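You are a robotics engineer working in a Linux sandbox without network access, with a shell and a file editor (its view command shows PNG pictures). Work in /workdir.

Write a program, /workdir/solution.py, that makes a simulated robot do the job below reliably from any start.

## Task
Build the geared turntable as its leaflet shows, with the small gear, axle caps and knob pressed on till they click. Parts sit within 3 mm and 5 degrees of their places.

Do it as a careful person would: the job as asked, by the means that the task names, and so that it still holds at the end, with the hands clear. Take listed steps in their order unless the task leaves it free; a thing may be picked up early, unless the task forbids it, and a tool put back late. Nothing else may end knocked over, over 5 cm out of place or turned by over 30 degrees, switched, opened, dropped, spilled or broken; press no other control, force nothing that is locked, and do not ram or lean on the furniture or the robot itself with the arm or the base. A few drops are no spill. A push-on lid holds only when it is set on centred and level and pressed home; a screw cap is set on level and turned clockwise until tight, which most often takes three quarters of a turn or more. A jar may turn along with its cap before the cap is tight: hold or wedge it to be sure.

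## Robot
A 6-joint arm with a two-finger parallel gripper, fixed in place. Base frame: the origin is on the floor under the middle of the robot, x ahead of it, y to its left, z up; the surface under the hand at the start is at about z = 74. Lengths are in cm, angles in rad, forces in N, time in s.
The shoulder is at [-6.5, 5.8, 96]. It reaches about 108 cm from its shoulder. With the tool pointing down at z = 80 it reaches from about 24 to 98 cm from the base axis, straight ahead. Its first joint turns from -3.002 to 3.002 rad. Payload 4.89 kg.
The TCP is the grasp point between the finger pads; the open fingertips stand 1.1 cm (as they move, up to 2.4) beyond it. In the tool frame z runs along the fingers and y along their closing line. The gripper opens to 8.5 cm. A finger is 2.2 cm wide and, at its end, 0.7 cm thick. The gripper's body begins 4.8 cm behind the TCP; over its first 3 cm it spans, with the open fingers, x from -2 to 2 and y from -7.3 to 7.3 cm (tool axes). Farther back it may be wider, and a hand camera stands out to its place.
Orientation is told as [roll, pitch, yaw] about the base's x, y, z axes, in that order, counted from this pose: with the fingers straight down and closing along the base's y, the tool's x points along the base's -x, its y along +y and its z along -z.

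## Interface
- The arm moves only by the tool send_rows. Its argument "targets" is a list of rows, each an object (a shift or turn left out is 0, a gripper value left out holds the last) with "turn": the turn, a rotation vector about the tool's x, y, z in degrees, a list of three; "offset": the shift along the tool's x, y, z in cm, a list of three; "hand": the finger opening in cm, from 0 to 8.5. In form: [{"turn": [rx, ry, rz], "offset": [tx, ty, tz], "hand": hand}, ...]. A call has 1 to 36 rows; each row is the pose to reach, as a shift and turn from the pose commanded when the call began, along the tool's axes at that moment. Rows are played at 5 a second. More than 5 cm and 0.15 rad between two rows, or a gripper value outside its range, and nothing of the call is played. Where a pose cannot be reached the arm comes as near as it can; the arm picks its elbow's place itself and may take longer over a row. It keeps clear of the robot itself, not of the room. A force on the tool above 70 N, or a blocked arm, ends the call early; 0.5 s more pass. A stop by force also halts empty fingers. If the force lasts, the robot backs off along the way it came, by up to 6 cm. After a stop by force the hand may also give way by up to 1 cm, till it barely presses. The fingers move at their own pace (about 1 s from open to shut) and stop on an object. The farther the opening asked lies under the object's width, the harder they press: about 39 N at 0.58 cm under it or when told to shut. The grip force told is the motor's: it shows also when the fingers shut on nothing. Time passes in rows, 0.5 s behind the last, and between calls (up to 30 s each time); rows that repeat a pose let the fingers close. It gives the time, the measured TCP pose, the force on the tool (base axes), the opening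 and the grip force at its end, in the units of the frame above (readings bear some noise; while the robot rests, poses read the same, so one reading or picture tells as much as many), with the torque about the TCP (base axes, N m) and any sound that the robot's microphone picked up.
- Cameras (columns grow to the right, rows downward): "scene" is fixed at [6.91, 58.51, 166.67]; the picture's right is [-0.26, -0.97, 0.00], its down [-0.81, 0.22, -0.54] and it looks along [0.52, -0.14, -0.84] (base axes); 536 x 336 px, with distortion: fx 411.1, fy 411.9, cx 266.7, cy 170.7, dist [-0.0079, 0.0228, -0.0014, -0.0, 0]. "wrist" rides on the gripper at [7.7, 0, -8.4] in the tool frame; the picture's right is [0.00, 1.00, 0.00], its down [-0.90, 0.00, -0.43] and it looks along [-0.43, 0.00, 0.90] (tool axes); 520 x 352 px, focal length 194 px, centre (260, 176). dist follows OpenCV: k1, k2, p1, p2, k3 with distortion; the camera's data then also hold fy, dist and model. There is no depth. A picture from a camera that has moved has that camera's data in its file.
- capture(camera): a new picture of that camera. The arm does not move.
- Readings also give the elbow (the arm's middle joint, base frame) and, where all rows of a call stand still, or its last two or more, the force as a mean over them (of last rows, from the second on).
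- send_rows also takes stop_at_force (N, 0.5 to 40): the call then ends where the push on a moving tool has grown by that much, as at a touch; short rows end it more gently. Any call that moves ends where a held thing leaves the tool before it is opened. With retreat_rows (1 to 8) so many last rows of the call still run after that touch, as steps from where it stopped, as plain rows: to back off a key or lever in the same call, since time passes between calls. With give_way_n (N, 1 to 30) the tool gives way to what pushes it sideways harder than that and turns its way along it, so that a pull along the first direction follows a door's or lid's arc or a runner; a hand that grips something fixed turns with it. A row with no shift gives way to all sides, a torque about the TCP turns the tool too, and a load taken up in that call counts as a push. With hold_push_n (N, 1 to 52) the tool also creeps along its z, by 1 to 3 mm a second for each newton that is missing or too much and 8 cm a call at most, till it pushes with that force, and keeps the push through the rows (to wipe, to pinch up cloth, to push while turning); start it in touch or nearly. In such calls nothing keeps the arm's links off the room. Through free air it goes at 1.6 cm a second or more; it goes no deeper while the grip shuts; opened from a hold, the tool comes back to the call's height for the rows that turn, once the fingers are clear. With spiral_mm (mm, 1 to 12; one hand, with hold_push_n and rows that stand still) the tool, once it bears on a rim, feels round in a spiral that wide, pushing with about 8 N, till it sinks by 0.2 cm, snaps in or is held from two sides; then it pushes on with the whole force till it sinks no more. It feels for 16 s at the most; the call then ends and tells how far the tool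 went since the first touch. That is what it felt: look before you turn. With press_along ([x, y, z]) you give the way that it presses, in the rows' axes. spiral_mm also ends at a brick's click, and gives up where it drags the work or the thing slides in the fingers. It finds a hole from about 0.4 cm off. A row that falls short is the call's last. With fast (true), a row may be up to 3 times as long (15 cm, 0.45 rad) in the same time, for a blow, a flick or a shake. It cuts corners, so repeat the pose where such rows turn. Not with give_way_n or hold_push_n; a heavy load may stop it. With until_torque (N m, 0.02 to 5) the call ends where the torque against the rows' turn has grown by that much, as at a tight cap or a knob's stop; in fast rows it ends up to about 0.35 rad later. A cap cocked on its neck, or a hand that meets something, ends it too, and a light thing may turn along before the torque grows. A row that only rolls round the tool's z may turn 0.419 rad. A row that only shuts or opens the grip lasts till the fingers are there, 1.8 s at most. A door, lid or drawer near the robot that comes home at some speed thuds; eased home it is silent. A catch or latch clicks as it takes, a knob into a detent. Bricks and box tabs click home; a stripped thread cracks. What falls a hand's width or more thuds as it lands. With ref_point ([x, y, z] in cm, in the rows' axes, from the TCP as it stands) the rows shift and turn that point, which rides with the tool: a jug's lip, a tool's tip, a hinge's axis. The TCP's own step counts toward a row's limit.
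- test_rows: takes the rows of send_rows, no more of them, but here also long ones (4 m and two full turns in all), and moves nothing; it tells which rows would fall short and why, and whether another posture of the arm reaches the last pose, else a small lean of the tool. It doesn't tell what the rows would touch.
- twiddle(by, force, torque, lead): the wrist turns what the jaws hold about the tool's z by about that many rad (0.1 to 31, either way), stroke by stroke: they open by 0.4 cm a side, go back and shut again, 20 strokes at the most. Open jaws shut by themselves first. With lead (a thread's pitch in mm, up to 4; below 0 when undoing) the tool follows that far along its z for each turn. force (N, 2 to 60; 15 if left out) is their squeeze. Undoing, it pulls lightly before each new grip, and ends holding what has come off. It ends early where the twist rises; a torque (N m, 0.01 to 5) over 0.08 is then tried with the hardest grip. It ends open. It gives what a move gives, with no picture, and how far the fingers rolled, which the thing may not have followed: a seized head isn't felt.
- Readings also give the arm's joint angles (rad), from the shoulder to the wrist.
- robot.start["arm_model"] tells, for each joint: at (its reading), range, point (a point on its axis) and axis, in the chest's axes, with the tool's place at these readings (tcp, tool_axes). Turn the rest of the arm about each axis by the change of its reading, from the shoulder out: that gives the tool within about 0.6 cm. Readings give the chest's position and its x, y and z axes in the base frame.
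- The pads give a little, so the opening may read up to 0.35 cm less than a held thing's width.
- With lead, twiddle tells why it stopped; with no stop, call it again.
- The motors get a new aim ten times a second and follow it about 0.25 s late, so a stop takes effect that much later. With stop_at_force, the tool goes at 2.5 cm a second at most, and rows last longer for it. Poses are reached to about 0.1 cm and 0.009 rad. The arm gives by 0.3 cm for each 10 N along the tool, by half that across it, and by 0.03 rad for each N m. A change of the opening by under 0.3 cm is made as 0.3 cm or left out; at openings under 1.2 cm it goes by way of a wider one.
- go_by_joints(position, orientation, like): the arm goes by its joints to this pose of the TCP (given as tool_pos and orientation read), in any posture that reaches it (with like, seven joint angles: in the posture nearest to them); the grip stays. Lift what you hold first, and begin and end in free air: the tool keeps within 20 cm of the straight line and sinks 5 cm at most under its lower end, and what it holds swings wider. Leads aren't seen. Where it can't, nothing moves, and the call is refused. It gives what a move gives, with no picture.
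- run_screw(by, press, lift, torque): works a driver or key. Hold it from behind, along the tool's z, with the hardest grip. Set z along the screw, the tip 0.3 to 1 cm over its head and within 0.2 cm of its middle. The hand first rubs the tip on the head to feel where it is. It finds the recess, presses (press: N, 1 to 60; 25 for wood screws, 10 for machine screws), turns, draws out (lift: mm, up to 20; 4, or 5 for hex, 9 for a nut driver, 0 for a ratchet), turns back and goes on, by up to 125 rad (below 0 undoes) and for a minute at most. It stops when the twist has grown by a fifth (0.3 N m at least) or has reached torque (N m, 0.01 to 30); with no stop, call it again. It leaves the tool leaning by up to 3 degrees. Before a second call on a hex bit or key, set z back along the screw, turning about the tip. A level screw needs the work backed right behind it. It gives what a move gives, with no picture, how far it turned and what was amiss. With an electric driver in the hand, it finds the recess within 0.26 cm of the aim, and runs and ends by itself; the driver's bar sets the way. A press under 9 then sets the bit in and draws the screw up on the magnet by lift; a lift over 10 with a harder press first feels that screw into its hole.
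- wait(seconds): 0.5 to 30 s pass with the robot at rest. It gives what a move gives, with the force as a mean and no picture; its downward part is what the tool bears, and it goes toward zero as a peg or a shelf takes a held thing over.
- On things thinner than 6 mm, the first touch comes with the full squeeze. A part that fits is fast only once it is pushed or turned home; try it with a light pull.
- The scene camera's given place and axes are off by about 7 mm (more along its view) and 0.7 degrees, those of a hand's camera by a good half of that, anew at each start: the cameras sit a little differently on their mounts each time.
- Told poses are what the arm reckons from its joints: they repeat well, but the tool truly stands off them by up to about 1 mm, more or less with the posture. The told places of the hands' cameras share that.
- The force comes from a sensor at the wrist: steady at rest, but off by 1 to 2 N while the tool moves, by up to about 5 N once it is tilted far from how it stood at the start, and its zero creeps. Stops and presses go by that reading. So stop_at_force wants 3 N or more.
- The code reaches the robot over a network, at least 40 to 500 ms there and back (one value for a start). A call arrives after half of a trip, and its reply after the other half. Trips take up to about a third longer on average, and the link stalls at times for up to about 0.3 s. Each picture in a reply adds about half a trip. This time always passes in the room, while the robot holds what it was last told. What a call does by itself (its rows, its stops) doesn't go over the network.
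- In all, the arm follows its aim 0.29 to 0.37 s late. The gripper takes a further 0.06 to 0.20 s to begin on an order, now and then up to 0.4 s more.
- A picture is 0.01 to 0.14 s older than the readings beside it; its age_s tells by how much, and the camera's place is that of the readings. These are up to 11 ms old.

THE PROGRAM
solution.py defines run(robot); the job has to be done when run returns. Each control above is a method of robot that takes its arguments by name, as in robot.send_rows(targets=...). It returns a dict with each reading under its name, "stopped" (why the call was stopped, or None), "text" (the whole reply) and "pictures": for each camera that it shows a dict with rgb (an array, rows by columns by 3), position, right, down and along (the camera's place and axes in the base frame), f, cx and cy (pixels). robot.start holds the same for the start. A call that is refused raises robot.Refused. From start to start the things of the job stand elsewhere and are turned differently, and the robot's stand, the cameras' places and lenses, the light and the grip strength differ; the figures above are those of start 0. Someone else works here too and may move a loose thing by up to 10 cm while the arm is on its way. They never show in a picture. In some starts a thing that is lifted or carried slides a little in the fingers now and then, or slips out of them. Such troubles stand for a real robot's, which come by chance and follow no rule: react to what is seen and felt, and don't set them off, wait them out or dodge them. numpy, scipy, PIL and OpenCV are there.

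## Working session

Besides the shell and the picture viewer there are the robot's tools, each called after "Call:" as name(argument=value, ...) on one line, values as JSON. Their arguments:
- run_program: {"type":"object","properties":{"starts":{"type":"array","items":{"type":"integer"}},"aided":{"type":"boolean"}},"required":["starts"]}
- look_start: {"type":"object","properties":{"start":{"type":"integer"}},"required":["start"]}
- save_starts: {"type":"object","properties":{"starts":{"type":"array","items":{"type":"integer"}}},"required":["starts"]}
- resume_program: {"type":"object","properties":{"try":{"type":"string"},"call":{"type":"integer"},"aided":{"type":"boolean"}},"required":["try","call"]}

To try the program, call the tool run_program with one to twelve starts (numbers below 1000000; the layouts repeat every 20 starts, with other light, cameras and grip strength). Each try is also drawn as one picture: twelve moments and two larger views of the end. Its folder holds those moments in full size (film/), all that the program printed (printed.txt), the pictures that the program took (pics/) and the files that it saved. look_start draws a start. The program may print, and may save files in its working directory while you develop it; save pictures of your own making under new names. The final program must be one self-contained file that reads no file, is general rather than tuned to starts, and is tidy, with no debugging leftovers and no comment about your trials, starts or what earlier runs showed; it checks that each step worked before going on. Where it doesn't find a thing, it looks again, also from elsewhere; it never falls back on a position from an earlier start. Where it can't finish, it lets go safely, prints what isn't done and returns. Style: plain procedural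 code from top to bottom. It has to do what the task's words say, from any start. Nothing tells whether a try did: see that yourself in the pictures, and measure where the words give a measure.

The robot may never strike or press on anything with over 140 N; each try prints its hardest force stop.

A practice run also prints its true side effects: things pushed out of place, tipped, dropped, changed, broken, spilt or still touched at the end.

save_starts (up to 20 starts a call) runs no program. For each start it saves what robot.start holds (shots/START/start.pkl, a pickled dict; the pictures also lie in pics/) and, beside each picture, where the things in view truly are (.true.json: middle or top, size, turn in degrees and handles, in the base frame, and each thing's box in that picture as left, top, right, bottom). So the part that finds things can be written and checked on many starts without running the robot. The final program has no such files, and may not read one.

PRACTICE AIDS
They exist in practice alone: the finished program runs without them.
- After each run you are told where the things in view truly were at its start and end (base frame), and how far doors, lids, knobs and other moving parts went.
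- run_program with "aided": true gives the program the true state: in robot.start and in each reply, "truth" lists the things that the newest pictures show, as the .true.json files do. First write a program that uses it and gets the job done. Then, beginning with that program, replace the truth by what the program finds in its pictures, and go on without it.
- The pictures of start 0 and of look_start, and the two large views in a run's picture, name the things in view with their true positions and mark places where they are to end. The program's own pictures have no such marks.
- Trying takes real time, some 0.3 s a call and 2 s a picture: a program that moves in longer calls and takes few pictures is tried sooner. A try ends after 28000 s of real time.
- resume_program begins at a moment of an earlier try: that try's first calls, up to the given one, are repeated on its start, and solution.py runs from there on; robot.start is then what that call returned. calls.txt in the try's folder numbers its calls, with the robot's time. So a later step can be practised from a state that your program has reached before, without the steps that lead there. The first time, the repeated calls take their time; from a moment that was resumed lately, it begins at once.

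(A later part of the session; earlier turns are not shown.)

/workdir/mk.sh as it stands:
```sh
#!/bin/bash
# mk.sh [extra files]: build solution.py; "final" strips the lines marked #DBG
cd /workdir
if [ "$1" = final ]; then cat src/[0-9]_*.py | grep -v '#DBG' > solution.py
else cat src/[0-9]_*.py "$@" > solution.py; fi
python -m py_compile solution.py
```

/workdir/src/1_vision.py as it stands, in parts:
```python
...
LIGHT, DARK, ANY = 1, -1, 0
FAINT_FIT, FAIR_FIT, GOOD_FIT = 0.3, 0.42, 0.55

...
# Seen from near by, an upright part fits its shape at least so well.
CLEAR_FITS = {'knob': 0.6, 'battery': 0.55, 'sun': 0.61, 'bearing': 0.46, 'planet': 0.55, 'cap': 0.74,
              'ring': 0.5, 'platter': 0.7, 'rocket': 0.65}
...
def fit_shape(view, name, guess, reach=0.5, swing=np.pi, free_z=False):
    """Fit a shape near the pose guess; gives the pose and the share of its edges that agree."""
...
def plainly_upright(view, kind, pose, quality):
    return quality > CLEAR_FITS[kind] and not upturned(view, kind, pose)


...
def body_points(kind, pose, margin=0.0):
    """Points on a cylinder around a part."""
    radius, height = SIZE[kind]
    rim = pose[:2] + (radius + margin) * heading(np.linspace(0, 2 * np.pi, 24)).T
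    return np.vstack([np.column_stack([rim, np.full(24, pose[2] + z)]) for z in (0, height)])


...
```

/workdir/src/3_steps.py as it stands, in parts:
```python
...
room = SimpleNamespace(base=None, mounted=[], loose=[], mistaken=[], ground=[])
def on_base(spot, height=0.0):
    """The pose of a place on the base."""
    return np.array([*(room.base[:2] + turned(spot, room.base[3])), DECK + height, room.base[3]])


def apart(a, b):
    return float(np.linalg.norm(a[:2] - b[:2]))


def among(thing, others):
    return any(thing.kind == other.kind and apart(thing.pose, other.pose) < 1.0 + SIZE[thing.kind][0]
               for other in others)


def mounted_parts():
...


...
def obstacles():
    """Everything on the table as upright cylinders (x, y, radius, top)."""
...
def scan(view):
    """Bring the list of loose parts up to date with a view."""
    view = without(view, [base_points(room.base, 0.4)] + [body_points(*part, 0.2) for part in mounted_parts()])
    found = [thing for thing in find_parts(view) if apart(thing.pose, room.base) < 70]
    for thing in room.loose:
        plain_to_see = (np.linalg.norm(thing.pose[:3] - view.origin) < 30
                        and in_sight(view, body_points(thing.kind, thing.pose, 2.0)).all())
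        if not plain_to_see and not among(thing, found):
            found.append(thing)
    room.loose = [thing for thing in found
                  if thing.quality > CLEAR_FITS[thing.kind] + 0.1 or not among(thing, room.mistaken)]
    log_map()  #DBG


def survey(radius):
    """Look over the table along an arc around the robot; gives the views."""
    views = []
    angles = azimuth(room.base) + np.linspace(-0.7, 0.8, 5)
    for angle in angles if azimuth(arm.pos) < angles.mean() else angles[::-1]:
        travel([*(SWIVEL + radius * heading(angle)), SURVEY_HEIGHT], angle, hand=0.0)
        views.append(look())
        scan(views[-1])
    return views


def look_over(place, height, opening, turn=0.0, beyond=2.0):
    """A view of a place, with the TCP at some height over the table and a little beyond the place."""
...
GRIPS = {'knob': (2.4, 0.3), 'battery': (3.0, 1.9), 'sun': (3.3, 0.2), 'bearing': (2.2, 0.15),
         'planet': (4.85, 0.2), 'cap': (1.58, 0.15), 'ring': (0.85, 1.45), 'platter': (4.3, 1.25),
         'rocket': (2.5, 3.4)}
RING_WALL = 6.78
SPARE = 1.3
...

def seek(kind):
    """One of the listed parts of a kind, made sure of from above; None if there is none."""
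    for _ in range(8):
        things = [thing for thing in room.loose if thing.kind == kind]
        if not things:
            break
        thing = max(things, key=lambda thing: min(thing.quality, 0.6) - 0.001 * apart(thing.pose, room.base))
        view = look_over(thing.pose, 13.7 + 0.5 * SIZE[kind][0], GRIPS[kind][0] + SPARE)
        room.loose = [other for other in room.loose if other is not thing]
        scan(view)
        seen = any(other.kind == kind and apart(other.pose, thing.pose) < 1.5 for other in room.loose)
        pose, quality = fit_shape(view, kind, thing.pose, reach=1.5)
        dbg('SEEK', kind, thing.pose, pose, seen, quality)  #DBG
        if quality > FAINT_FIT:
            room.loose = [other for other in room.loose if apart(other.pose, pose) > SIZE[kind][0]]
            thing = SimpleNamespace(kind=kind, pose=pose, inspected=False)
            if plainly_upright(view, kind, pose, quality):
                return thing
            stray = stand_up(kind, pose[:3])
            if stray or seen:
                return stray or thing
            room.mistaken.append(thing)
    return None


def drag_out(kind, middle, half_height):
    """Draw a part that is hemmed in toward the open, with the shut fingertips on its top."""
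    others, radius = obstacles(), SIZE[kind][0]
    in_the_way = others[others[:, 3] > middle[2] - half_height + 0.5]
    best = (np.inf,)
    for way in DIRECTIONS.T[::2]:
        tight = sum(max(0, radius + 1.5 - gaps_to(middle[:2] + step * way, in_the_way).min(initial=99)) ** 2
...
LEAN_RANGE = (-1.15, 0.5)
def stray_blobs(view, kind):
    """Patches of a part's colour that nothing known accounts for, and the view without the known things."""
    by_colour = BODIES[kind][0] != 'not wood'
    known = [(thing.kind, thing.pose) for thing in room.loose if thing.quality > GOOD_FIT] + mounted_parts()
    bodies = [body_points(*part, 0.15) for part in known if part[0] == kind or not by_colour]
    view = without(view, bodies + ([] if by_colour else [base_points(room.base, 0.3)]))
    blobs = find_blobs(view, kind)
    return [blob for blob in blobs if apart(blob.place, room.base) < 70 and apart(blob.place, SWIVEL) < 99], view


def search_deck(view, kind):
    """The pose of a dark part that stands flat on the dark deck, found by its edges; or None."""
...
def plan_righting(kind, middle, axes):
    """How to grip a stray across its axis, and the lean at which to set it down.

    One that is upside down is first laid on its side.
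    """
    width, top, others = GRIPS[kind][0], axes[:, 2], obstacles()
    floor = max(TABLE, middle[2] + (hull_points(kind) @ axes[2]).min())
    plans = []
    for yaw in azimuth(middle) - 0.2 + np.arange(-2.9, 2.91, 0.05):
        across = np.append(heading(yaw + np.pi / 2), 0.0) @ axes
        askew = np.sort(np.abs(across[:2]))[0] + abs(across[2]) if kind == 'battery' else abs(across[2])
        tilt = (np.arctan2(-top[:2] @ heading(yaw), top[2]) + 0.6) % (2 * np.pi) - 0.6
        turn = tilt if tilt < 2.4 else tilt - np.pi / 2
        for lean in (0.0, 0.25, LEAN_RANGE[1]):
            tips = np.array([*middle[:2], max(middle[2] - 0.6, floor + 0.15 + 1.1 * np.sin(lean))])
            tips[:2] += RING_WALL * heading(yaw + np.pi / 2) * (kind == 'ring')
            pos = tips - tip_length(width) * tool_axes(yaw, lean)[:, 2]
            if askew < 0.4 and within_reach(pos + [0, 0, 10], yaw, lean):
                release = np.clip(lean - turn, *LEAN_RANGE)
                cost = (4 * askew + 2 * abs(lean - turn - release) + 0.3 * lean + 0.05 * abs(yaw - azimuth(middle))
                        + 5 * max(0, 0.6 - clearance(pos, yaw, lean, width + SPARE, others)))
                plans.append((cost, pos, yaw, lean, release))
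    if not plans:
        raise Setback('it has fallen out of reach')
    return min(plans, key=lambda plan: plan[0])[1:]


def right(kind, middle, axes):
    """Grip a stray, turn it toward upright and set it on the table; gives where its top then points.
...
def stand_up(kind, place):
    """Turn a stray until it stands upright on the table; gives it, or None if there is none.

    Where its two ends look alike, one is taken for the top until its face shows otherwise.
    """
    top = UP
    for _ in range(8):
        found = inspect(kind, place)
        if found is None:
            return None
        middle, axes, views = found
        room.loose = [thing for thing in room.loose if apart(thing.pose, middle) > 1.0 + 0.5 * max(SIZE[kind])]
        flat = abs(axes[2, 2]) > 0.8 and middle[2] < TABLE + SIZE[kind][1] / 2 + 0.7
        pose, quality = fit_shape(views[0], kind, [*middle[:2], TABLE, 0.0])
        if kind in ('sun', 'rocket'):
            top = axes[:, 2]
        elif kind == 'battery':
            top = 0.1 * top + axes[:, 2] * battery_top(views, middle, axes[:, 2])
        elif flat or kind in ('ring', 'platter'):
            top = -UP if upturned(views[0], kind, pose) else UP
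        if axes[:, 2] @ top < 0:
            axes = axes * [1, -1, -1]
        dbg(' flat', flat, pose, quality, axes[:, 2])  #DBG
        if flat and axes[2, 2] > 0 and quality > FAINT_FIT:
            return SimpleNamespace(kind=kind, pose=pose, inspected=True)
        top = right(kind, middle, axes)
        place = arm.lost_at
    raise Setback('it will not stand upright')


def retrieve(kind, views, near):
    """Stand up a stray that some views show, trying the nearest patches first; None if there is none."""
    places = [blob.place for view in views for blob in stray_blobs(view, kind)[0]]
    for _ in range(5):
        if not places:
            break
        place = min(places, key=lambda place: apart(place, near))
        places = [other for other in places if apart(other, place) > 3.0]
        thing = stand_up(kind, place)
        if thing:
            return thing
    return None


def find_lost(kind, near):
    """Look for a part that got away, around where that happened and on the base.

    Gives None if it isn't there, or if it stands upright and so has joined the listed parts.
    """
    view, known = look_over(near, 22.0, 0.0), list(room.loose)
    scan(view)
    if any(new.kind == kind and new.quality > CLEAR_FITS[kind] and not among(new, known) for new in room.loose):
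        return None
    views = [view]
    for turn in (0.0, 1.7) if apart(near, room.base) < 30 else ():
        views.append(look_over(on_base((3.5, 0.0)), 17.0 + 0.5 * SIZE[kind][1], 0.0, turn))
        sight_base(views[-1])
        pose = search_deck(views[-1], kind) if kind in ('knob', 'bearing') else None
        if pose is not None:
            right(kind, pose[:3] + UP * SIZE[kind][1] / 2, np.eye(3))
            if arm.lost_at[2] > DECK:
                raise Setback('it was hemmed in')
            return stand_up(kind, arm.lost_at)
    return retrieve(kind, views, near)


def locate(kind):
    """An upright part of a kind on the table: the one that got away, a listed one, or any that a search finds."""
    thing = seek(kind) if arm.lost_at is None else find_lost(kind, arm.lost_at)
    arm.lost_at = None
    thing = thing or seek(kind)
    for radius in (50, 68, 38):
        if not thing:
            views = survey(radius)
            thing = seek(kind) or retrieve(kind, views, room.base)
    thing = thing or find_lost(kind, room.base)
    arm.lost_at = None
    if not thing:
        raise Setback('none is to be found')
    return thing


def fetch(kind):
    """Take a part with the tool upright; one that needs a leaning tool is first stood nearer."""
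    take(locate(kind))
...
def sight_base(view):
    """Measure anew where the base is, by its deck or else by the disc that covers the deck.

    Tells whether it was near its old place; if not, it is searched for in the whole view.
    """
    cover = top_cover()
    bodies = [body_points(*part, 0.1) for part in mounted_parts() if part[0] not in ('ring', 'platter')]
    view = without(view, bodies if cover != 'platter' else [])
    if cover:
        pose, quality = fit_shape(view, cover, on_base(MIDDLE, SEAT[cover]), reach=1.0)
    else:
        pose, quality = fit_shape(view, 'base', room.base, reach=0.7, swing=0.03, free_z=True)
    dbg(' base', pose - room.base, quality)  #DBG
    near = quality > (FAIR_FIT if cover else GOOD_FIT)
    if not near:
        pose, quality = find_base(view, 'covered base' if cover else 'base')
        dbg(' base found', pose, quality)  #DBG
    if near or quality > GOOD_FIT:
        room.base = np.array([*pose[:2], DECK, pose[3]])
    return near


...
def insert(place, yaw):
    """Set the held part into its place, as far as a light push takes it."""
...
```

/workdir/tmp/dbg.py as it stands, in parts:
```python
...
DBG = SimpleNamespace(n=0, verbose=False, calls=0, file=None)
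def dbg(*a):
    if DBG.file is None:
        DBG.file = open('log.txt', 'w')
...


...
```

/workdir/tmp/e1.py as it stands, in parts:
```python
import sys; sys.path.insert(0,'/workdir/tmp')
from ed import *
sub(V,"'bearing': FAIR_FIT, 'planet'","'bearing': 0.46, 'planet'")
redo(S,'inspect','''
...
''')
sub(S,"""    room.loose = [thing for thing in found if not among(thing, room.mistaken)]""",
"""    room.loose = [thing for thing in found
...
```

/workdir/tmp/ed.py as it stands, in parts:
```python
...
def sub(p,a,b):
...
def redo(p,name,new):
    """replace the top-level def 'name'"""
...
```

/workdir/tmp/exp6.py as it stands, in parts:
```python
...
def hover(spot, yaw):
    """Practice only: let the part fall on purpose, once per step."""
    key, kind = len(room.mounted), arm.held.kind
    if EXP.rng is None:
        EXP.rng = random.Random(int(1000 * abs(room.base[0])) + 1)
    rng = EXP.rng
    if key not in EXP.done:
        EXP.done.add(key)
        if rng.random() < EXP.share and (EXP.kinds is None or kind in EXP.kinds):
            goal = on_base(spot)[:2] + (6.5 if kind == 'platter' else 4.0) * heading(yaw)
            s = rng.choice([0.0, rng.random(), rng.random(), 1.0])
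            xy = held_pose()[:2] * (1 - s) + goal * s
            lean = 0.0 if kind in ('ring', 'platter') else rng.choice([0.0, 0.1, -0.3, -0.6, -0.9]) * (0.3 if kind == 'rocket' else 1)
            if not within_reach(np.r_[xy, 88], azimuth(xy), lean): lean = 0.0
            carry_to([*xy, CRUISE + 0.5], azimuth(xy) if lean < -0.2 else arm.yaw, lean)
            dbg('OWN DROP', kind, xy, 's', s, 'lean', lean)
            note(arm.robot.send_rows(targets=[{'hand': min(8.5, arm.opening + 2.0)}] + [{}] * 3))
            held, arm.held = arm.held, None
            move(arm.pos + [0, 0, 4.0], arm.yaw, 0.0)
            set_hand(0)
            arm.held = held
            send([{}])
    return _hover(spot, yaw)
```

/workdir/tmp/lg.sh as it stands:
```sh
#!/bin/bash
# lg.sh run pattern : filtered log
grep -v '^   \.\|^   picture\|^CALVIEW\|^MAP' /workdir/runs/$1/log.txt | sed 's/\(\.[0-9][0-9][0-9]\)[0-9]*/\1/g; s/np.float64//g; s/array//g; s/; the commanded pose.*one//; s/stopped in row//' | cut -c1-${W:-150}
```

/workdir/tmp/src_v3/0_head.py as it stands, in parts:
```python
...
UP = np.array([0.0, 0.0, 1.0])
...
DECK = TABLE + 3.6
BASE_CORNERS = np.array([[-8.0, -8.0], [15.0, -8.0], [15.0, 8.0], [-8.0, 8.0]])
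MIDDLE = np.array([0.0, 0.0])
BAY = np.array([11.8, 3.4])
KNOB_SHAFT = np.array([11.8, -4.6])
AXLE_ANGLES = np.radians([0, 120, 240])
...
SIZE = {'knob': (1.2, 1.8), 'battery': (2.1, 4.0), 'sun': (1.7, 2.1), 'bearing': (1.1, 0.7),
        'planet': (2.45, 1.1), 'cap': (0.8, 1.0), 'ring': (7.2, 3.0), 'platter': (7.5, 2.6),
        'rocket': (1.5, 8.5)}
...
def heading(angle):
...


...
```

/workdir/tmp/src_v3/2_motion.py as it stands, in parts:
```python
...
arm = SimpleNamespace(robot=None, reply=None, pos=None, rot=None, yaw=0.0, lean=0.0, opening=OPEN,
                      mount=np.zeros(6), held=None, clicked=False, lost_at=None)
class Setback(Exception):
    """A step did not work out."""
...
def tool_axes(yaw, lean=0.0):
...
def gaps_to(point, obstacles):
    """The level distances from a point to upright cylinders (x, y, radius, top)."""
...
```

```bash
cd /workdir && cat > tmp/e2.py <<'EOF'
import sys; sys.path.insert(0,'/workdir/tmp')
from ed import *
sub(V,"FAINT_FIT, FAIR_FIT, GOOD_FIT = 0.3, 0.42, 0.55","FAINT_FIT, FAIR_FIT, GOOD_FIT = 0.3, 0.46, 0.55")
sub(V,"'bearing': 0.46, 'planet'","'bearing': FAIR_FIT, 'planet'")
sub(S,"near = quality > (FAIR_FIT if cover else GOOD_FIT)","near = quality > (0.42 if cover else GOOD_FIT)")
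sub(S,"""    room.loose = [thing for thing in found
                  if thing.quality > CLEAR_FITS[thing.kind] + 0.1 or not among(thing, room.mistaken)]""",
"""    room.loose = [thing for thing in found if not among(thing, room.mistaken)]""")
sub(S,"""    views = []
    angles =""","""    room.mistaken = [thing for thing in room.mistaken if thing.quality < FAIR_FIT]
    views = []
    angles =""")
redo(S,'seek','''
def seek(kind):
    """One of the listed parts of a kind, made sure of from above; None if there is none."""
    for _ in range(8):
        things = [thing for thing in room.loose if thing.kind == kind]
        if not things:
            break
        listed = max(things, key=lambda thing: min(thing.quality, 0.6) - 0.001 * apart(thing.pose, room.base))
        view = look_over(listed.pose, 13.7 + 0.5 * SIZE[kind][0], GRIPS[kind][0] + SPARE)
        room.loose = [other for other in room.loose if other is not listed]
        scan(view)
        seen = among(listed, room.loose)
        pose, quality = fit_shape(view, kind, listed.pose, reach=1.5)
        dbg('SEEK', kind, listed.pose, pose, seen, quality)  #DBG
        if quality < FAINT_FIT:
            continue
        room.loose = [other for other in room.loose if apart(other.pose, pose) > SIZE[kind][0]]
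        thing = SimpleNamespace(kind=kind, pose=pose, quality=quality, inspected=False)
        if plainly_upright(view, kind, pose, quality):
            return thing
        stray = stand_up(kind, pose[:3])
        if stray:
            return stray
        if seen and quality > FAIR_FIT:
            if gaps_to(pose, obstacles()).min() > SIZE[kind][0] + 1.5:
                return thing
            drag_out(kind, pose[:3] + UP * SIZE[kind][1] / 2, SIZE[kind][1] / 2)
            raise Setback('it was hemmed in')
        room.mistaken.append(thing)
    return None
''')
sub(S,"return SimpleNamespace(kind=kind, pose=pose, inspected=True)","return SimpleNamespace(kind=kind, pose=pose, quality=quality, inspected=True)")
sub(S,"""    known = [(thing.kind, thing.pose) for thing in room.loose if thing.quality > GOOD_FIT] + mounted_parts()
    bodies = [body_points(*part, 0.15) for part in known if part[0] == kind or not by_colour]
""","""    known = [(thing.kind, thing.pose) for thing in room.loose
             if thing.quality > (GOOD_FIT if thing.kind == kind else FAIR_FIT)] + mounted_parts()
    bodies = [body_points(*part, 0.15) for part in known if part[0] == kind or not by_colour]
""")
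redo(S,'retrieve','''
def retrieve(kind, views, near, within):
    """Stand up a stray that some views show, trying the nearest patches first; None if there is none."""
    places = [blob.place for view in views for blob in stray_blobs(view, kind)[0]]
    places = [place for place in places if apart(place, near) < within]
    for _ in range(5):
        if not places:
            break
        place = min(places, key=lambda place: apart(place, near))
        places = [other for other in places if apart(other, place) > 3.0]
        thing = stand_up(kind, place)
        if thing:
            return thing
    return None
''')
redo(S,'find_lost','''
def find_lost(kind, near):
    """Look for a part that got away, around where that happened and on the base.

    Gives None if it isn't there, or if it stands upright and so has joined the listed parts.
    """
    views, known = [look_over(near, 22.0, 0.0)], list(room.loose)
    scan(views[0])
    from_base = apart(near, on_base(DECK_MIDDLE))
    arrived = any(new.kind == kind and new.quality > CLEAR_FITS[kind] and not among(new, known) for new in room.loose)
    for turn in (0.0, 1.7) if from_base < (18 if arrived else 30) else ():
        views.append(look_over(on_base(DECK_MIDDLE), 17.0 + 0.5 * SIZE[kind][1], 0.0, turn))
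        sight_base(views[-1])
        pose = search_deck(views[-1], kind) if kind in ('knob', 'bearing') else None
        if pose is not None:
            right(kind, pose[:3] + UP * SIZE[kind][1] / 2, np.eye(3))
            if arm.lost_at[2] > DECK:
                raise Setback('it was hemmed in')
            return stand_up(kind, arm.lost_at)
    if arrived:
        return retrieve(kind, views[1:], on_base(DECK_MIDDLE), 14)
    return retrieve(kind, views, near, 25)
''')
redo(S,'locate','''
def locate(kind):
    """An upright part of a kind on the table: the one that got away, a listed one, or any that a search finds."""
    thing = None if arm.lost_at is None else find_lost(kind, arm.lost_at)
    arm.lost_at = None
    thing = thing or seek(kind)
    for radius in (50, 68, 38):
        if not thing:
            views = survey(radius)
            thing = seek(kind) or retrieve(kind, views, room.base, 70)
        if not thing and radius == 50:
            thing = find_lost(kind, on_base(DECK_MIDDLE)) or seek(kind)
    arm.lost_at = None
    if not thing:
        room.mistaken = []
        raise Setback('none is to be found')
    return thing
''')
sub(H,"MIDDLE = np.array([0.0, 0.0])\n","MIDDLE = np.array([0.0, 0.0])\nDECK_MIDDLE = BASE_CORNERS.mean(0)\n")
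sub(S,"""        turn = tilt if tilt < 2.4 else tilt - np.pi / 2
        for lean in (0.0, 0.25, LEAN_RANGE[1]):
            tips = np.array([*middle[:2], max(middle[2] - 0.6, floor + 0.15 + 1.1 * np.sin(lean))])
            tips[:2] += RING_WALL * heading(yaw + np.pi / 2) * (kind == 'ring')
""","""        turn = tilt if tilt < 2.4 else tilt - np.pi / 2
        if tilt >= 2.4 and kind in ('sun', 'planet'):
            turn = LEAN_RANGE[1] - LEAN_RANGE[0]
        for lean in (0.0, 0.25, LEAN_RANGE[1]):
            tips = np.array([*middle[:2], max(middle[2] - 0.6, floor + 0.15 + 1.1 * np.sin(lean))])
            tips[:2] += RING_WALL * heading(yaw + np.pi / 2) * (kind == 'ring')
            if lean:
                shallow = tips[2] + 0.6 - (2 * middle[2] - floor)
                tips -= np.clip(shallow / np.sin(lean), 0.0, 0.6) * tool_axes(yaw, lean)[:, 0]
""")
EOF
python tmp/e2.py; python - <<'EOF'
import numpy as np
from scipy.spatial.transform import Rotation
T=np.diag([-1.,1,-1])
print(Rotation.from_euler('yz',[-0.5,0]).as_matrix()@T)
EOF
```

```text
[[-0.87758256  0.          0.47942554]
 [ 0.          1.          0.        ]
 [-0.47942554  0.         -0.87758256]]
```

```bash
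cd /workdir && cat > tmp/e3.py <<'EOF'
import sys; sys.path.insert(0,'/workdir/tmp')
from ed import *
sub(S,"tips -= np.clip(shallow / np.sin(lean), 0.0, 0.6) * tool_axes(yaw, lean)[:, 0]","tips[:2] += np.clip(shallow / np.tan(lean), 0.0, 0.5) * heading(yaw)")
sub('/workdir/tmp/exp6.py',"abs(room.base[0])) + 1)","abs(room.base[0])) + 2)")
EOF
python tmp/e3.py; ./mk.sh tmp/dbg.py tmp/exp6.py
```

```text
(no output)
```

Call:
run_program(starts=[15,0,3,7,9,12], aided=true)

```text
start 15: the program ran to its end; ended at 2190 s after 1110 calls; force stops 0; side effects: none; picture: runs/020_start15/film.png
truly, at the start (base frame, cm): turntable base middle [54.3, 39.3, 76.8], turned -43.0 degrees; battery middle [62.3, 23.0, 76.0], turned 96.0 degrees; axle bearing middle [52.4, 23.2, 74.3], turned 42.0 degrees; planet gear middle [36.4, 64.7, 74.5], turned -74.0 degrees; axle bearing middle [69.0, 49.9, 74.3], turned -123.0 degrees; planet gear middle [35.1, 32.7, 74.5], turned 167.0 degrees; axle bearing middle [43.8, 51.3, 74.3], turned -57.0 degrees; planet gear middle [34.2, 53.9, 74.5], turned -135.0 degrees; ring gear middle [80.2, 19.9, 75.5], turned -43.0 degrees; platter middle [77.5, 40.9, 75.3], turned 46.0 degrees; model rocket middle [58.1, 62.4, 78.2], turned 15.0 degrees; axle cap middle [20.9, 65.9, 74.5], turned -26.0 degrees; axle cap middle [47.7, 67.8, 74.5], turned 148.0 degrees; axle cap middle [36.9, 76.0, 74.5], turned -72.0 degrees; small gear middle [63.6, 53.1, 75.0], turned -157.0 degrees; speed knob middle [97.0, 17.5, 74.9], turned -43.0 degrees
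truly, at the end (base frame, cm): turntable base middle [54.0, 39.2, 76.8], turned -42.0 degrees; battery middle [62.4, 36.2, 78.0], turned 138.0 degrees; ring gear middle [51.3, 41.5, 79.1], turned -16.0 degrees; platter middle [51.3, 41.4, 81.3], turned 57.0 degrees; model rocket middle [51.3, 41.4, 85.4], turned 0.0 degrees; speed knob middle [57.0, 30.2, 78.7], turned -51.0 degrees; turntable leaflet middle [85.8, 63.2, 87.3], turned -46.0 degrees
bearing: it does not stand where it was seen
bearing: it slipped out of the fingers
bearing: it slipped out of the fingers
bearing: it slipped out of the fingers
cap: it slipped out of the fingers
ring: it does not go in
platter: it slipped out of the fingers
rocket: it slipped out of the fingers
rocket: none is to be found
rocket: none is to be found
rocket: none is to be found
The turntable is built.

start 0: the program ran to its end; ended at 1610 s after 724 calls; force stops 0; side effects: none; picture: runs/020_start0/film.png
truly, at the start (base frame, cm): turntable base middle [62.7, 40.0, 76.8], turned -42.0 degrees; battery middle [50.8, 27.8, 76.0], turned -162.0 degrees; axle bearing middle [36.4, 58.2, 74.3], turned -94.0 degrees; planet gear middle [63.7, 69.5, 74.5], turned -37.0 degrees; axle bearing middle [55.6, 56.3, 74.3], turned 27.0 degrees; planet gear middle [45.0, 66.2, 74.5], turned -72.0 degrees; axle bearing middle [50.6, 75.1, 74.3], turned -136.0 degrees; planet gear middle [41.3, 43.2, 74.5], turned 168.0 degrees; ring gear middle [90.1, 11.0, 75.5], turned -103.0 degrees; platter middle [79.9, 48.7, 75.3], turned -48.0 degrees; model rocket middle [93.3, 39.5, 78.2], turned -84.0 degrees; axle cap middle [67.8, 63.2, 74.5], turned -83.0 degrees; axle cap middle [39.0, 35.7, 74.5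], turned -139.0 degrees; axle cap middle [40.4, 62.1, 74.5], turned -103.0 degrees; small gear middle [30.6, 47.2, 75.0], turned 75.0 degrees; speed knob middle [62.5, 21.9, 74.9], turned -42.0 degrees
truly, at the end (base frame, cm): turntable base middle [62.8, 39.8, 76.8], turned -41.0 degrees; battery middle [71.3, 36.9, 78.0], turned 49.0 degrees; ring gear middle [59.9, 42.0, 79.1], turned -75.0 degrees; platter middle [59.8, 42.0, 81.3], turned -40.0 degrees; model rocket middle [59.8, 41.9, 85.4], turned -70.0 degrees; speed knob middle [66.0, 30.9, 78.7], turned -35.0 degrees; turntable leaflet middle [89.3, 67.7, 87.3], turned -47.0 degrees
battery: it slipped out of the fingers
bearing: it slipped out of the fingers
planet: it slipped out of the fingers
planet: it slipped out of the fingers
planet: it slipped out of the fingers
cap: it slipped out of the fingers
The turntable is built.

start 3: the program ran to its end; ended at 2695 s after 1282 calls; force stops 6, the hardest at 136 N; side effects: tt bearing1 on the floor; picture: runs/020_start3/film.png
truly, at the start (base frame, cm): turntable base middle [44.9, 36.3, 76.8], turned -129.0 degrees; battery middle [71.3, 12.1, 76.0], turned -113.0 degrees; axle bearing middle [26.0, 40.8, 74.3], turned -79.0 degrees; planet gear middle [54.0, 52.6, 74.5], turned 45.0 degrees; axle bearing middle [64.2, 30.7, 74.3], turned 134.0 degrees; planet gear middle [40.2, 58.0, 74.5], turned -66.0 degrees; axle bearing middle [32.1, 73.8, 74.3], turned 27.0 degrees; planet gear middle [38.0, 68.2, 74.5], turned 142.0 degrees; ring gear middle [94.2, 25.7, 75.5], turned 61.0 degrees; platter middle [76.7, 40.4, 75.3], turned 130.0 degrees; model rocket middle [55.4, 23.3, 78.2], turned 120.0 degrees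; axle cap middle [54.3, 71.2, 74.5], turned -7.0 degrees; axle cap middle [28.3, 30.2, 74.5], turned -156.0 degrees; axle cap middle [20.9, 45.5, 74.5], turned 77.0 degrees; small gear middle [35.3, 52.9, 75.0], turned 105.0 degrees
truly, at the end (base frame, cm): turntable base middle [46.0, 36.2, 76.8], turned -108.0 degrees; battery middle [46.7, 27.2, 78.0], turned -17.0 degrees; axle bearing middle [45.9, 36.0, 78.1], turned -78.0 degrees; planet gear middle [54.0, 52.6, 74.5], turned 45.0 degrees; planet gear middle [40.2, 58.0, 74.5], turned -66.0 degrees; axle bearing middle [50.7, 40.4, 78.1], turned -13.0 degrees; planet gear middle [38.0, 68.2, 74.5], turned 142.0 degrees; ring gear middle [94.2, 25.7, 75.5], turned 61.0 degrees; platter middle [76.7, 40.4, 75.3], turned 130.0 degrees; model rocket middle [55.4, 23.3, 78.2], turned 120.0 degrees; axle cap middle [54.3, 71.2, 74.5], turned -7.0 degrees; axle cap middle [28.3, 30.2, 74.5], turned -156.0 degrees; axle cap middle [20.9, 45.5, 74.5], turned 77.0 degrees; small gear middle [43.4, 35.5, 79.0], turned 41.0 degrees; speed knob middle [39.1, 29.7, 78.7], turned 41.0 degrees
sun: it slipped out of the fingers
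bearing: it slipped out of the fingers
bearing: it does not stand where it was seen
bearing: it does not stand where it was seen
bearing: none is to be found
bearing: none is to be found
bearing: it does not stand where it was seen
bearing: none is to be found
bearing: the grip missed
bearing: none is to be found
bearing: none is to be found
bearing: the grip missed
bearing: none is to be found
bearing: none is to be found
bearing: none is to be found
bearing: it does not stand where it was seen
bearing: it slipped out of the fingers
Not done: bearing, planet, planet, planet, cap, cap, cap, ring, platter, rocket

start 7: the program ran to its end; ended at 1778 s after 740 calls; force stops 0; side effects: none; picture: runs/020_start7/film.png
truly, at the start (base frame, cm): turntable base middle [47.1, 46.8, 76.8], turned -49.0 degrees; battery middle [59.0, 34.2, 76.0], turned -31.0 degrees; axle bearing middle [28.5, 79.9, 74.3], turned 51.0 degrees; planet gear middle [66.1, 65.5, 74.5], turned -44.0 degrees; axle bearing middle [21.3, 49.0, 74.3], turned -45.0 degrees; planet gear middle [30.7, 58.5, 74.5], turned 28.0 degrees; axle bearing middle [58.3, 63.5, 74.3], turned -101.0 degrees; planet gear middle [13.5, 76.4, 74.5], turned -156.0 degrees; ring gear middle [78.6, 26.0, 75.5], turned 140.0 degrees; platter middle [72.3, 48.9, 75.3], turned -57.0 degrees; model rocket middle [18.6, 57.0, 78.2], turned 38.0 degrees; axle cap middle [27.1, 71.8, 74.5], turned 179.0 degrees; axle cap middle [28.6, 46.5, 74.5], turned 27.0 degrees; axle cap middle [18.1, 70.3, 74.5], turned 148.0 degrees; small gear middle [58.0, 53.9, 75.0], turned 48.0 degrees; speed knob middle [55.2, 25.8, 74.9], turned 145.0 degrees
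truly, at the end (base frame, cm): turntable base middle [47.2, 46.7, 76.8], turned -49.0 degrees; battery middle [55.2, 42.6, 78.0], turned 131.0 degrees; ring gear middle [45.0, 49.3, 79.1], turned 163.0 degrees; platter middle [44.9, 49.4, 81.3], turned -42.0 degrees; model rocket middle [44.8, 49.4, 85.4], turned 103.0 degrees; speed knob middle [49.1, 37.4, 78.7], turned 157.0 degrees; turntable leaflet middle [71.1, 84.7, 87.3], turned -47.0 degrees
battery: it slipped out of the fingers
bearing: it slipped out of the fingers
planet: it slipped out of the fingers
planet: it slipped out of the fingers
cap: it slipped out of the fingers
cap: it slipped out of the fingers
ring: it slipped out of the fingers
rocket: it slipped out of the fingers
The turntable is built.

start 9: the program ran to its end; ended at 1635 s after 780 calls; force stops 0; side effects: none; picture: runs/020_start9/film.png
truly, at the start (base frame, cm): turntable base middle [59.7, 30.3, 76.8], turned -48.0 degrees; battery middle [69.6, 17.7, 76.0], turned -6.0 degrees; axle bearing middle [47.2, 67.6, 74.3], turned 148.0 degrees; planet gear middle [41.0, 35.8, 74.5], turned 11.0 degrees; axle bearing middle [28.9, 57.5, 74.3], turned -101.0 degrees; planet gear middle [48.9, 55.1, 74.5], turned -115.0 degrees; axle bearing middle [51.7, 45.9, 74.3], turned -132.0 degrees; planet gear middle [38.1, 51.8, 74.5], turned 64.0 degrees; ring gear middle [99.1, 16.9, 75.5], turned 46.0 degrees; platter middle [83.5, 34.2, 75.3], turned -132.0 degrees; model rocket middle [79.0, 14.0, 78.2], turned -66.0 degrees; axle cap middle [42.2, 44.7, 74.5], turned -102.0 degrees; axle cap middle [24.5, 43.9, 74.5], turned -79.0 degrees; axle cap middle [28.9, 38.1, 74.5], turned 53.0 degrees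; small gear middle [46.8, 24.5, 75.0], turned -8.0 degrees; speed knob middle [63.8, 11.7, 74.9], turned -34.0 degrees
truly, at the end (base frame, cm): turntable base middle [59.7, 30.3, 76.8], turned -48.0 degrees; battery middle [67.8, 26.3, 78.0], turned 131.0 degrees; ring gear middle [57.4, 32.9, 79.1], turned 1.0 degrees; platter middle [57.5, 33.0, 81.3], turned -126.0 degrees; model rocket middle [57.5, 33.0, 85.4], turned -44.0 degrees; speed knob middle [61.8, 21.0, 78.7], turned -22.0 degrees; turntable leaflet middle [90.7, 56.6, 87.3], turned -40.0 degrees
knob: it slipped out of the fingers
battery: it slipped out of the fingers
planet: it slipped out of the fingers
cap: it slipped out of the fingers
cap: it does not find its pin
cap: it does not find its pin
cap: it does not find its pin
cap: it does not find its pin
platter: it slipped out of the fingers
The turntable is built.

start 12: the program ran to its end; ended at 6518 s after 2357 calls; force stops 0; side effects: none; picture: runs/020_start12/film.png
truly, at the start (base frame, cm): turntable base middle [59.5, 13.6, 76.8], turned 105.0 degrees; battery middle [81.4, 43.9, 76.0], turned -7.0 degrees; axle bearing middle [48.2, 27.2, 74.3], turned 82.0 degrees; planet gear middle [77.4, 22.9, 74.5], turned 107.0 degrees; axle bearing middle [39.2, 59.4, 74.3], turned 92.0 degrees; planet gear middle [69.6, 38.6, 74.5], turned -151.0 degrees; axle bearing middle [62.1, 61.7, 74.3], turned -76.0 degrees; planet gear middle [49.9, 40.2, 74.5], turned -179.0 degrees; ring gear middle [95.7, 8.0, 75.5], turned -54.0 degrees; platter middle [90.4, 29.6, 75.3], turned -42.0 degrees; model rocket middle [55.4, 47.8, 78.2], turned -117.0 degrees; axle cap middle [53.0, 54.1, 74.5], turned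 -20.0 degrees; axle cap middle [52.0, 30.2, 74.5], turned 124.0 degrees; small gear middle [48.6, 51.1, 75.0], turned 119.0 degrees; speed knob middle [80.1, 15.3, 74.9], turned -55.0 degrees
truly, at the end (base frame, cm): turntable base middle [59.4, 13.6, 76.8], turned 106.0 degrees; battery middle [53.9, 20.6, 78.0], turned 16.0 degrees; axle bearing middle [48.2, 27.2, 74.3], turned 82.0 degrees; planet gear middle [77.4, 22.9, 74.5], turned 107.0 degrees; planet gear middle [71.1, 39.2, 74.5], turned -155.0 degrees; axle bearing middle [62.1, 61.7, 74.3], turned -76.0 degrees; planet gear middle [49.9, 40.2, 74.5], turned -179.0 degrees; ring gear middle [95.7, 8.0, 75.5], turned -54.0 degrees; platter middle [90.4, 29.6, 75.3], turned -42.0 degrees; model rocket middle [55.4, 47.8, 78.2], turned -117.0 degrees; axle cap middle [53.0, 54.1, 74.5], turned -20.0 degrees; axle cap middle [52.0, 30.2, 74.5], turned 124.0 degrees; small gear middle [56.2, 35.9, 75.3], turned -122.0 degrees; speed knob middle [61.6, 22.8, 78.7], turned -44.0 degrees
sun: it slipped out of the fingers
sun: it will not stand upright
sun: it will not stand upright
sun: it will not stand upright
sun: it will not stand upright
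sun: it will not stand upright
sun: it will not stand upright
sun: it will not stand upright
sun: it will not stand upright
sun: it will not stand upright
sun: it will not stand upright
sun: it will not stand upright
sun: it will not stand upright
sun: it will not stand upright
Not done: sun, bearing, bearing, bearing, planet, planet, planet, cap, cap, cap, ring, platter, rocket
```

```bash
cd /workdir; W=170 tmp/lg.sh 020_start12 | awk '/OWN DROP/{f=1} f' | head -50
```

```text
OWN DROP sun [57.548 27.663] s 0.616 lean 0.1
SETBACK sun it slipped out of the fingers
 base [ 0.028 -0.005  0.028  0.   ] 0.977
 base [-0.015  0.013 -0.04  -0.001] 1.0
STRAY sun [56.772 26.332 75.355] [-0.256 -0.738 -0.625] 0.818 3
 TRUE [(([ 0.03, -0.03]), -174.0, 131, (-2.56), 75.3)]
 flat False [57.244 25.831 74.    -0.255] 0.265 [-0.256 -0.738 -0.625]
RIGHT sun [56.549 27.437 76.818] -1.371 0.5 -1.15 0.310
 gripped stray [-0.019  0.013  0.012] 3.43
 place cost 1.123
PUT DOWN sun [58. 34.] 0.179 -1.15
STRAY sun [57.084 34.202 75.355] [-0.066 -0.778 -0.625] 0.399 3
 TRUE [(([ 0.02, -0.  ]), -58.0, 132, (-2.36), 75.4)]
 flat False [57.22  33.932 74.     0.056] 0.260 [-0.066 -0.778 -0.625]
RIGHT sun [57.351 35.296 76.818] -1.810 0.5 -1.15 0.959
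 gripped stray [-0.011  0.004  0.052] 3.48
 place cost 1.030
PUT DOWN sun [58. 36.] 0.005 -1.15
STRAY sun [58.255 36.383 75.355] [-0.772 -0.118 -0.625] 0.337 3
 TRUE [(([-0.06,  0.02]), 31.0, 131, (-2.26), 75.3)]
 flat False [58.076 36.163 74.    -0.091] 0.309 [-0.772 -0.118 -0.625]
RIGHT sun [59.366 36.57  76.818] 3.308 0.5 -1.15 2.0
 gripped stray [-0.056 -0.05  -0.018] 3.28
 place cost 1.064
PUT DOWN sun [58. 36.] 0.005 -1.15
STRAY sun [58.212 36.097 75.355] [-0.781 -0.022 -0.625] 0.342 3
 TRUE [(([-0.01,  0.  ]), -159.0, 132, (-2.16), 75.4)]
 flat False [57.961 36.007 74.    -0.15 ] 0.319 [-0.781 -0.022 -0.625]
RIGHT sun [59.338 36.112 76.818] 3.154 0.5 -1.15 2.0
 gripped stray [0.032 0.028 0.042] 3.28
 place cost 0.952
PUT DOWN sun [58. 36.] 0.005 -1.15
STRAY sun [58.217 35.968 75.355] [-0.781 -0.    -0.625] 0.327 3
 TRUE [(([-0.02, -0.07]), 22.0, 131, (-2.26), 75.3)]
 flat False [57.95  35.845 74.    -0.262] 0.307 [-0.781 -0.    -0.625]
RIGHT sun [59.344 35.981 76.818] 3.153 0.5 -1.15 2.0
 gripped stray [0.006 0.009 0.032] 3.28
 place cost 0.981
PUT DOWN sun [58. 36.] 0.005 -1.15
STRAY sun [58.137 36.005 75.355] [-0.781  0.007 -0.625] 0.334 3
 TRUE [(([ 0.06, -0.01]), -157.0, 131, (-2.26), 75.3)]
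 flat False [57.819 35.9   74.    -0.088] 0.245 [-0.781  0.007 -0.625]
RIGHT sun [59.264 36.02  76.818] 3.154 0.5 -1.15 2.0
 gripped stray [0.056 0.01  0.042] 3.28
 place cost 0.941
PUT DOWN sun [58. 36.] 0.005 -1.15
STRAY sun [58.139 35.897 75.355] [-0.781  0.015 -0.625] 0.367 3
 TRUE [(([0.06, 0.  ]), 22.0, 131, (-2.26), 75.3)]
 flat False [57.882 35.754 74.    -0.143] 0.282 [-0.781  0.015 -0.625]
RIGHT sun [59.265 35.854 76.818] 3.102 0.5 -1.15 2.0
```

```bash
cd /workdir && W=170 tmp/lg.sh 020_start3 | awk '/OWN DROP bear/{f=1} f' | grep -v '^SEEK.*False' | head -90
```

```text
OWN DROP bearing [47.752 38.788] s 1.0 lean -0.9
SETBACK bearing it slipped out of the fingers
 base [-0.015 -0.07   0.012 -0.001] 0.985
DECK SEARCH bearing [41.441 29.667 77.6    4.03 ] 0.413
 base [ 0.041  0.065  0.01  -0.001] 1.0
DECK SEARCH bearing [33.29  32.511 77.6    4.029] 0.333
SEEK bearing [25.999 40.809 74.     0.   ] [26.025 40.83  74.     0.   ] True 0.712
TAKE bearing [26.025 40.83  74.     0.   ] yaw 1.114 lean 0.0 gap 2.0
 near [-0.047  0.022  0.     0.   ] 0.837
 gripped [ 0.021 -0.008 -0.   ] 0.0 0.886 w 2.17
 in hand [-0.02   0.002 -0.   ] 0.0 0.746
 base [-0.033 -0.023 -0.009  0.   ] 0.978
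 aligned [ 0.027  0.039  2.7   -4.398]
 LOWERED 1.820 None
 SPIRAL 1.740  3: it sank and bears again, or is held from two sides
 ON TOP 1.719  8: the force on the tool changed by as much as was asked; the commanded pose now lies on the row's line, as far along as the tool got
 PRESS 15 1.689 None
 PRESS 24 1.650 None
 PRESS 33 0.620 None
 PRESS 42 -0.030 None
 base [0.005 0.055 0.001 0.001] 0.973
 CHECK bearing [0.021 0.01  0.    0.   ] 0.8
 TRUE [(([-0.02,  0.01]), -100.0, 0, (0.0), 78.1)]
SEEK bearing [32.113 73.734 74.     0.   ] [32.077 73.766 74.     0.   ] True 0.787
TAKE bearing [32.077 73.766 74.     0.   ] yaw 1.231 lean 0.0 gap 2.0
 near [-0.17 -0.19  0.    0.  ] 0.112
SETBACK bearing it does not stand where it was seen
SEEK bearing [40.554 77.463 74.     0.   ] [40.543 77.467 74.     0.   ] True 0.85
TAKE bearing [40.543 77.467 74.     0.   ] yaw 1.151 lean 0.0 gap 2.0
 near [-0.005 -0.008  0.     0.   ] 0.937
 gripped [ 0.012 -0.016  0.   ] 0.0 0.949 w 2.2
 in hand [ 0.027  0.003 -0.   ] 0.0 0.937
 base [-0.026 -0.038 -0.008 -0.001] 0.986
 aligned [ 0.007  0.056  2.72  -5.221]
 LOWERED 1.799 None
 SPIRAL 1.730  3: it sank and bears again, or is held from two sides
 ON TOP 1.730  7: the force on the tool changed by as much as was asked; the commanded pose now lies on the row's line, as far along as the tool got
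 PRESS 15 1.670 None
 PRESS 24 1.629 None
 PRESS 33 0.530 None
 PRESS 42 -0.019 None
 base [ 0.029  0.034 -0.022  0.   ] 0.986
 CHECK bearing [ 0.024 -0.002  0.     0.   ] 0.837
 TRUE [(([ 0.01, -0.  ]), -35.0, 0, (0.0), 78.1)]
SEEK bearing [69.92  72.887 74.     0.   ] [70.508 73.914 74.     0.   ] True 0.4
SEEK bearing [-3.05  48.903 74.     0.   ] [-3.131 48.094 74.     0.   ] True 0.362
 base [-0.021 -0.057  0.006  0.   ] 0.945
DECK SEARCH bearing [41.462 29.699 77.6    4.03 ] 0.5
 base [0.033 0.035 0.007 0.   ] 1.0
DECK SEARCH bearing [41.74  29.756 77.6    4.03 ] 0.411
SEEK bearing [97.477 44.866 74.     0.   ] [96.575 44.018 74.     0.   ] True 0.475
TAKE bearing [96.575 44.018 74.     0.   ] yaw 0.452 lean 0.55 gap 1.033
 near [-0.265  0.231  0.     0.   ] 0.237
SETBACK bearing it does not stand where it was seen
STRAY bearing [88.855 30.286 73.965] [-0.825  0.565  0.   ] 0.760 2
 TRUE []
 base [-0.04  -0.031  0.011 -0.   ] 0.985
DECK SEARCH bearing [48.057 46.728 77.6    4.029] 0.325
 base [0.043 0.022 0.007 0.   ] 1.0
DECK SEARCH bearing [33.29  32.459 77.6    4.03 ] 0.303
SEEK bearing [96.523 44.533 74.     0.   ] [97.248 45.358 74.     0.   ] True 0.412
SETBACK bearing none is to be found
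 base [-0.024 -0.01   0.007 -0.   ] 0.967
DECK SEARCH bearing [41.567 29.738 77.6    4.03 ] 0.468
 base [ 0.04   0.035  0.029 -0.001] 0.996
DECK SEARCH bearing [33.26  32.558 77.6    4.029] 0.308
SEEK bearing [71.084 73.681 74.     0.   ] [70.576 73.971 74.     0.   ] True 0.375
SEEK bearing [96.045 44.777 74.     0.   ] [97.328 45.325 74.     0.   ] True 0.3
STRAY bearing [88.528 30.284 75.095] [ 0.769 -0.639  0.   ] 1.358 2
 TRUE []
SETBACK bearing none is to be found
SEEK bearing [ 6.825 38.824 74.     0.   ] [ 5.817 39.593 74.     0.   ] True 0.35
STRAY bearing [71.517 45.42  72.934] [ 0.791 -0.612  0.   ] 1.590 2
 TRUE []
 base [-0.046 -0.033  0.011  0.001] 0.967
DECK SEARCH bearing [41.531 29.757 77.6    4.029] 0.464
 base [ 0.017  0.004  0.005 -0.   ] 1.0
DECK SEARCH bearing [41.63  29.695 77.6    4.029] 0.343
TAKE bearing [90.351 53.939 74.     0.   ] yaw 0.568 lean 0.55 gap 1.033
 near [0.268 0.254 0.    0.   ] 0.175
SETBACK bearing it does not stand where it was seen
SEEK bearing [97.101 45.654 74.     0.   ] [96.067 45.853 74.     0.   ] True 0.45
SEEK bearing [68.352 75.275 74.     0.   ] [69.28  73.964 74.     0.   ] True 0.362
SEEK bearing [-3.132 48.886 74.     0.   ] [-3.232 48.039 74.     0.   ] True 0.337
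 base [-0.007 -0.015  0.022  0.001] 0.985
DECK SEARCH bearing [41.634 29.909 77.6    4.03 ] 0.323
 base [-0.012  0.03   0.044 -0.   ] 0.993
DECK SEARCH bearing [33.264 32.505 77.6    4.03 ] 0.369
SETBACK bearing none is to be found
STRAY bearing [28.318 30.196 74.35 ] [0. 0. 1.] 0.807 3
```

```bash
cd /workdir && W=190 tmp/lg.sh 020_start3 | awk '/OWN DROP bear/{f=1} f' | grep -v '^SEEK.*False\|^ base\|DECK SEARCH' | tail -n +62 | head -70; grep -n "DECK SEARCH\|picture" runs/020_start3/log.txt | grep -B1 "DECK SEARCH" | head -12; grep -n "70 N\|above 70\|force on the tool is\|blocked" runs/020_start3/log.txt | cut -c1-260 | head
```

```text
STRAY bearing [28.318 30.196 74.35 ] [0. 0. 1.] 0.807 3
 TRUE []
 flat True [28.239 30.211 74.     0.   ] 0.777 [0. 0. 1.]
TAKE bearing [28.239 30.211 74.     0.   ] yaw 0.936 lean 0.0 gap 1.566
 near [0.099 0.064 0.    0.   ] 0.375
 gripped [-0.042  0.056  0.   ] 0.0 0.275 w 1.56
SETBACK bearing the grip missed
SEEK bearing [-3.071 48.785 74.     0.   ] [-3.688 47.232 74.     0.   ] True 0.287
SEEK bearing [97.813 45.745 74.     0.   ] [97.826 45.69  74.     0.   ] True 0.387
SEEK bearing [ 6.426 39.15  74.     0.   ] [ 6.427 39.17  74.     0.   ] True 0.437
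SETBACK bearing none is to be found
SEEK bearing [90.883 51.195 74.     0.   ] [91.69  50.449 74.     0.   ] True 0.287
SEEK bearing [97.54  45.997 74.     0.   ] [97.894 45.674 74.     0.   ] True 0.35
SEEK bearing [69.77  73.487 74.     0.   ] [70.751 73.966 74.     0.   ] True 0.362
SETBACK bearing none is to be found
SEEK bearing [-3.098 48.866 74.     0.   ] [-3.21  48.074 74.     0.   ] True 0.325
RIGHT bearing [45.695 39.618 80.367] -0.417 0.25 0.25 -0.001
 gripped stray [ 0.055 -0.008  0.343] 3.36
SETBACK bearing the grip missed
 ON PIN? [-0.063 -0.005  0.     0.   ] 0.35
SEEK bearing [70.086 73.007 74.     0.   ] [70.792 74.01  74.     0.   ] True 0.412
SEEK bearing [96.627 44.969 74.     0.   ] [97.855 45.716 74.     0.   ] True 0.387
STRAY bearing [88.829 30.297 73.949] [-0.804  0.595  0.   ] 0.817 2
 TRUE []
SETBACK bearing none is to be found
SEEK bearing [-3.174 48.957 74.     0.   ] [-3.267 47.996 74.     0.   ] True 0.35
SEEK bearing [97.807 45.738 74.     0.   ] [97.951 45.714 74.     0.   ] True 0.45
SEEK bearing [71.172 73.74  74.     0.   ] [70.75  74.087 74.     0.   ] True 0.375
STRAY bearing [71.082 44.876 74.35 ] [0. 0. 1.] 2.054 2
 TRUE []
SEEK bearing [ 6.363 39.366 74.     0.   ] [ 5.698 39.692 74.     0.   ] True 0.287
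SEEK bearing [ 6.326 39.347 74.     0.   ] [ 4.697 40.845 74.     0.   ] True 0.175
SEEK bearing [ 6.33  39.306 74.     0.   ] [ 4.887 40.692 74.     0.   ] True 0.175
SETBACK bearing none is to be found
SEEK bearing [ 4.213 41.864 74.     0.   ] [ 4.557 42.929 74.     0.   ] True 0.25
SEEK bearing [-3.104 48.935 74.     0.   ] [-3.273 48.027 74.     0.   ] True 0.337
SEEK bearing [96.3   45.359 74.     0.   ] [96.688 45.142 74.     0.   ] True 0.4
SEEK bearing [71.134 73.729 74.     0.   ] [70.776 74.021 74.     0.   ] True 0.375
STRAY bearing [71.503 45.493 72.984] [-0.745  0.667  0.   ] 1.390 2
 TRUE []
SEEK bearing [ 6.279 39.315 74.     0.   ] [ 5.397 39.136 74.     0.   ] True 0.162
SEEK bearing [ 6.345 39.256 74.     0.   ] [ 4.894 40.631 74.     0.   ] True 0.137
SETBACK bearing none is to be found
SEEK bearing [12.585 31.336 74.     0.   ] [12.598 31.417 74.     0.   ] True 0.35
SEEK bearing [ 69.506 -24.035  74.      0.   ] [ 68.71  -23.292  74.      0.   ] True 0.225
SEEK bearing [-3.16  48.918 74.     0.   ] [-3.27  48.048 74.     0.   ] True 0.337
SEEK bearing [97.537 45.981 74.     0.   ] [97.861 45.721 74.     0.   ] True 0.362
SEEK bearing [71.188 73.797 74.     0.   ] [70.693 73.99  74.     0.   ] True 0.462
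TAKE bearing [70.693 73.99  74.     0.   ] yaw 1.352 lean 0.45 gap 0.470
 near [0.602 0.401 0.    0.   ] 0.15
SETBACK bearing it does not stand where it was seen
SEEK bearing [-7.578 53.806 74.     0.   ] [-8.054 53.089 74.     0.   ] True 0.2
SEEK bearing [-6.93 51.96 74.    0.  ] [-5.773 50.51  74.     0.   ] True 0.325
RIGHT bearing [45.839 39.733 80.17 ] -0.565 0.0 0.0 0.031
 gripped stray [-0.029  0.007 -0.03 ] 2.96
 place cost 0.284
PUT DOWN bearing [36. 50.] 1.030 0.0
SETBACK bearing it slipped out of the fingers
238:   picture 41 call 157
240:DECK SEARCH bearing [41.441 29.667 77.6    4.03 ] 0.41379310344827586
242:   picture 42 call 159
244:DECK SEARCH bearing [33.29  32.511 77.6    4.029] 0.3333333333333333
--
394:   picture 71 call 253
396:DECK SEARCH bearing [41.462 29.699 77.6    4.03 ] 0.5
398:   picture 72 call 255
400:DECK SEARCH bearing [41.74  29.756 77.6    4.03 ] 0.4117647058823529
--
508:   picture 108 call 330
510:DECK SEARCH bearing [48.057 46.728 77.6    4.029] 0.325
```

```bash
cd /workdir && cat tmp/rv.py tmp/vis.py
```

```text
from vis import *
np.set_printoptions(precision=3,suppress=True,linewidth=200)
def rv(run,n):
    d=pickle.load(open(f'/workdir/runs/{run}/p{n:03d}.pkl','rb')); v=s.make_view(d['picture'],d['mount'],d['opening']); v.d=d; return v
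def zoom(v,X,half=40,k=4,gain=1.0):
    c=s.project(v,np.array(X,float)); M=np.array([[1/k,0,c[0]-half],[0,1/k,c[1]-half]])
    return cv2.warpAffine(np.clip(v.rgb*gain,0,255).astype(np.uint8)[:,:,::-1],M,(int(2*half*k),)*2,flags=cv2.INTER_CUBIC|cv2.WARP_INVERSE_MAP).copy()
def athand(v,z=2.6,**kw): return zoom(v,v.d['pos']+v.d['rot']@[0,0,z],**kw)
import sys; sys.path.insert(0,'/workdir')
from geo import *
import solution as s
def show(v,name,pose,half=None,k=4,gain=1.0):
    e=s.trace_edges(v,s.SHAPES[name],pose); px=s.project(v,e.points)
    if len(px)==0: return np.zeros((100,100,3),np.uint8)
    c=(px.min(0)+px.max(0))/2; half=half or (px.max(0)-px.min(0)).max()/2+6
    size=int(2*half*k); M=np.array([[1/k,0,c[0]-half],[0,1/k,c[1]-half]])
    im=cv2.warpAffine(np.clip(v.rgb*gain,0,255).astype(np.uint8)[:,:,::-1],M,(size,size),flags=cv2.INTER_CUBIC|cv2.WARP_INVERSE_MAP).copy()
    for p,f,ok in zip(px,e.found,e.clear):
        a=((p-c+half)*k).round().astype(int); b=((f-c+half)*k).round().astype(int)
        good=ok and np.linalg.norm(p-f)<.55
        cv2.circle(im,tuple(map(int,a)),1,(0,255,0) if good else (0,0,255),-1)
        if ok and not good: cv2.line(im,tuple(map(int,a)),tuple(map(int,b)),(0,255,255),1)
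    return im
```

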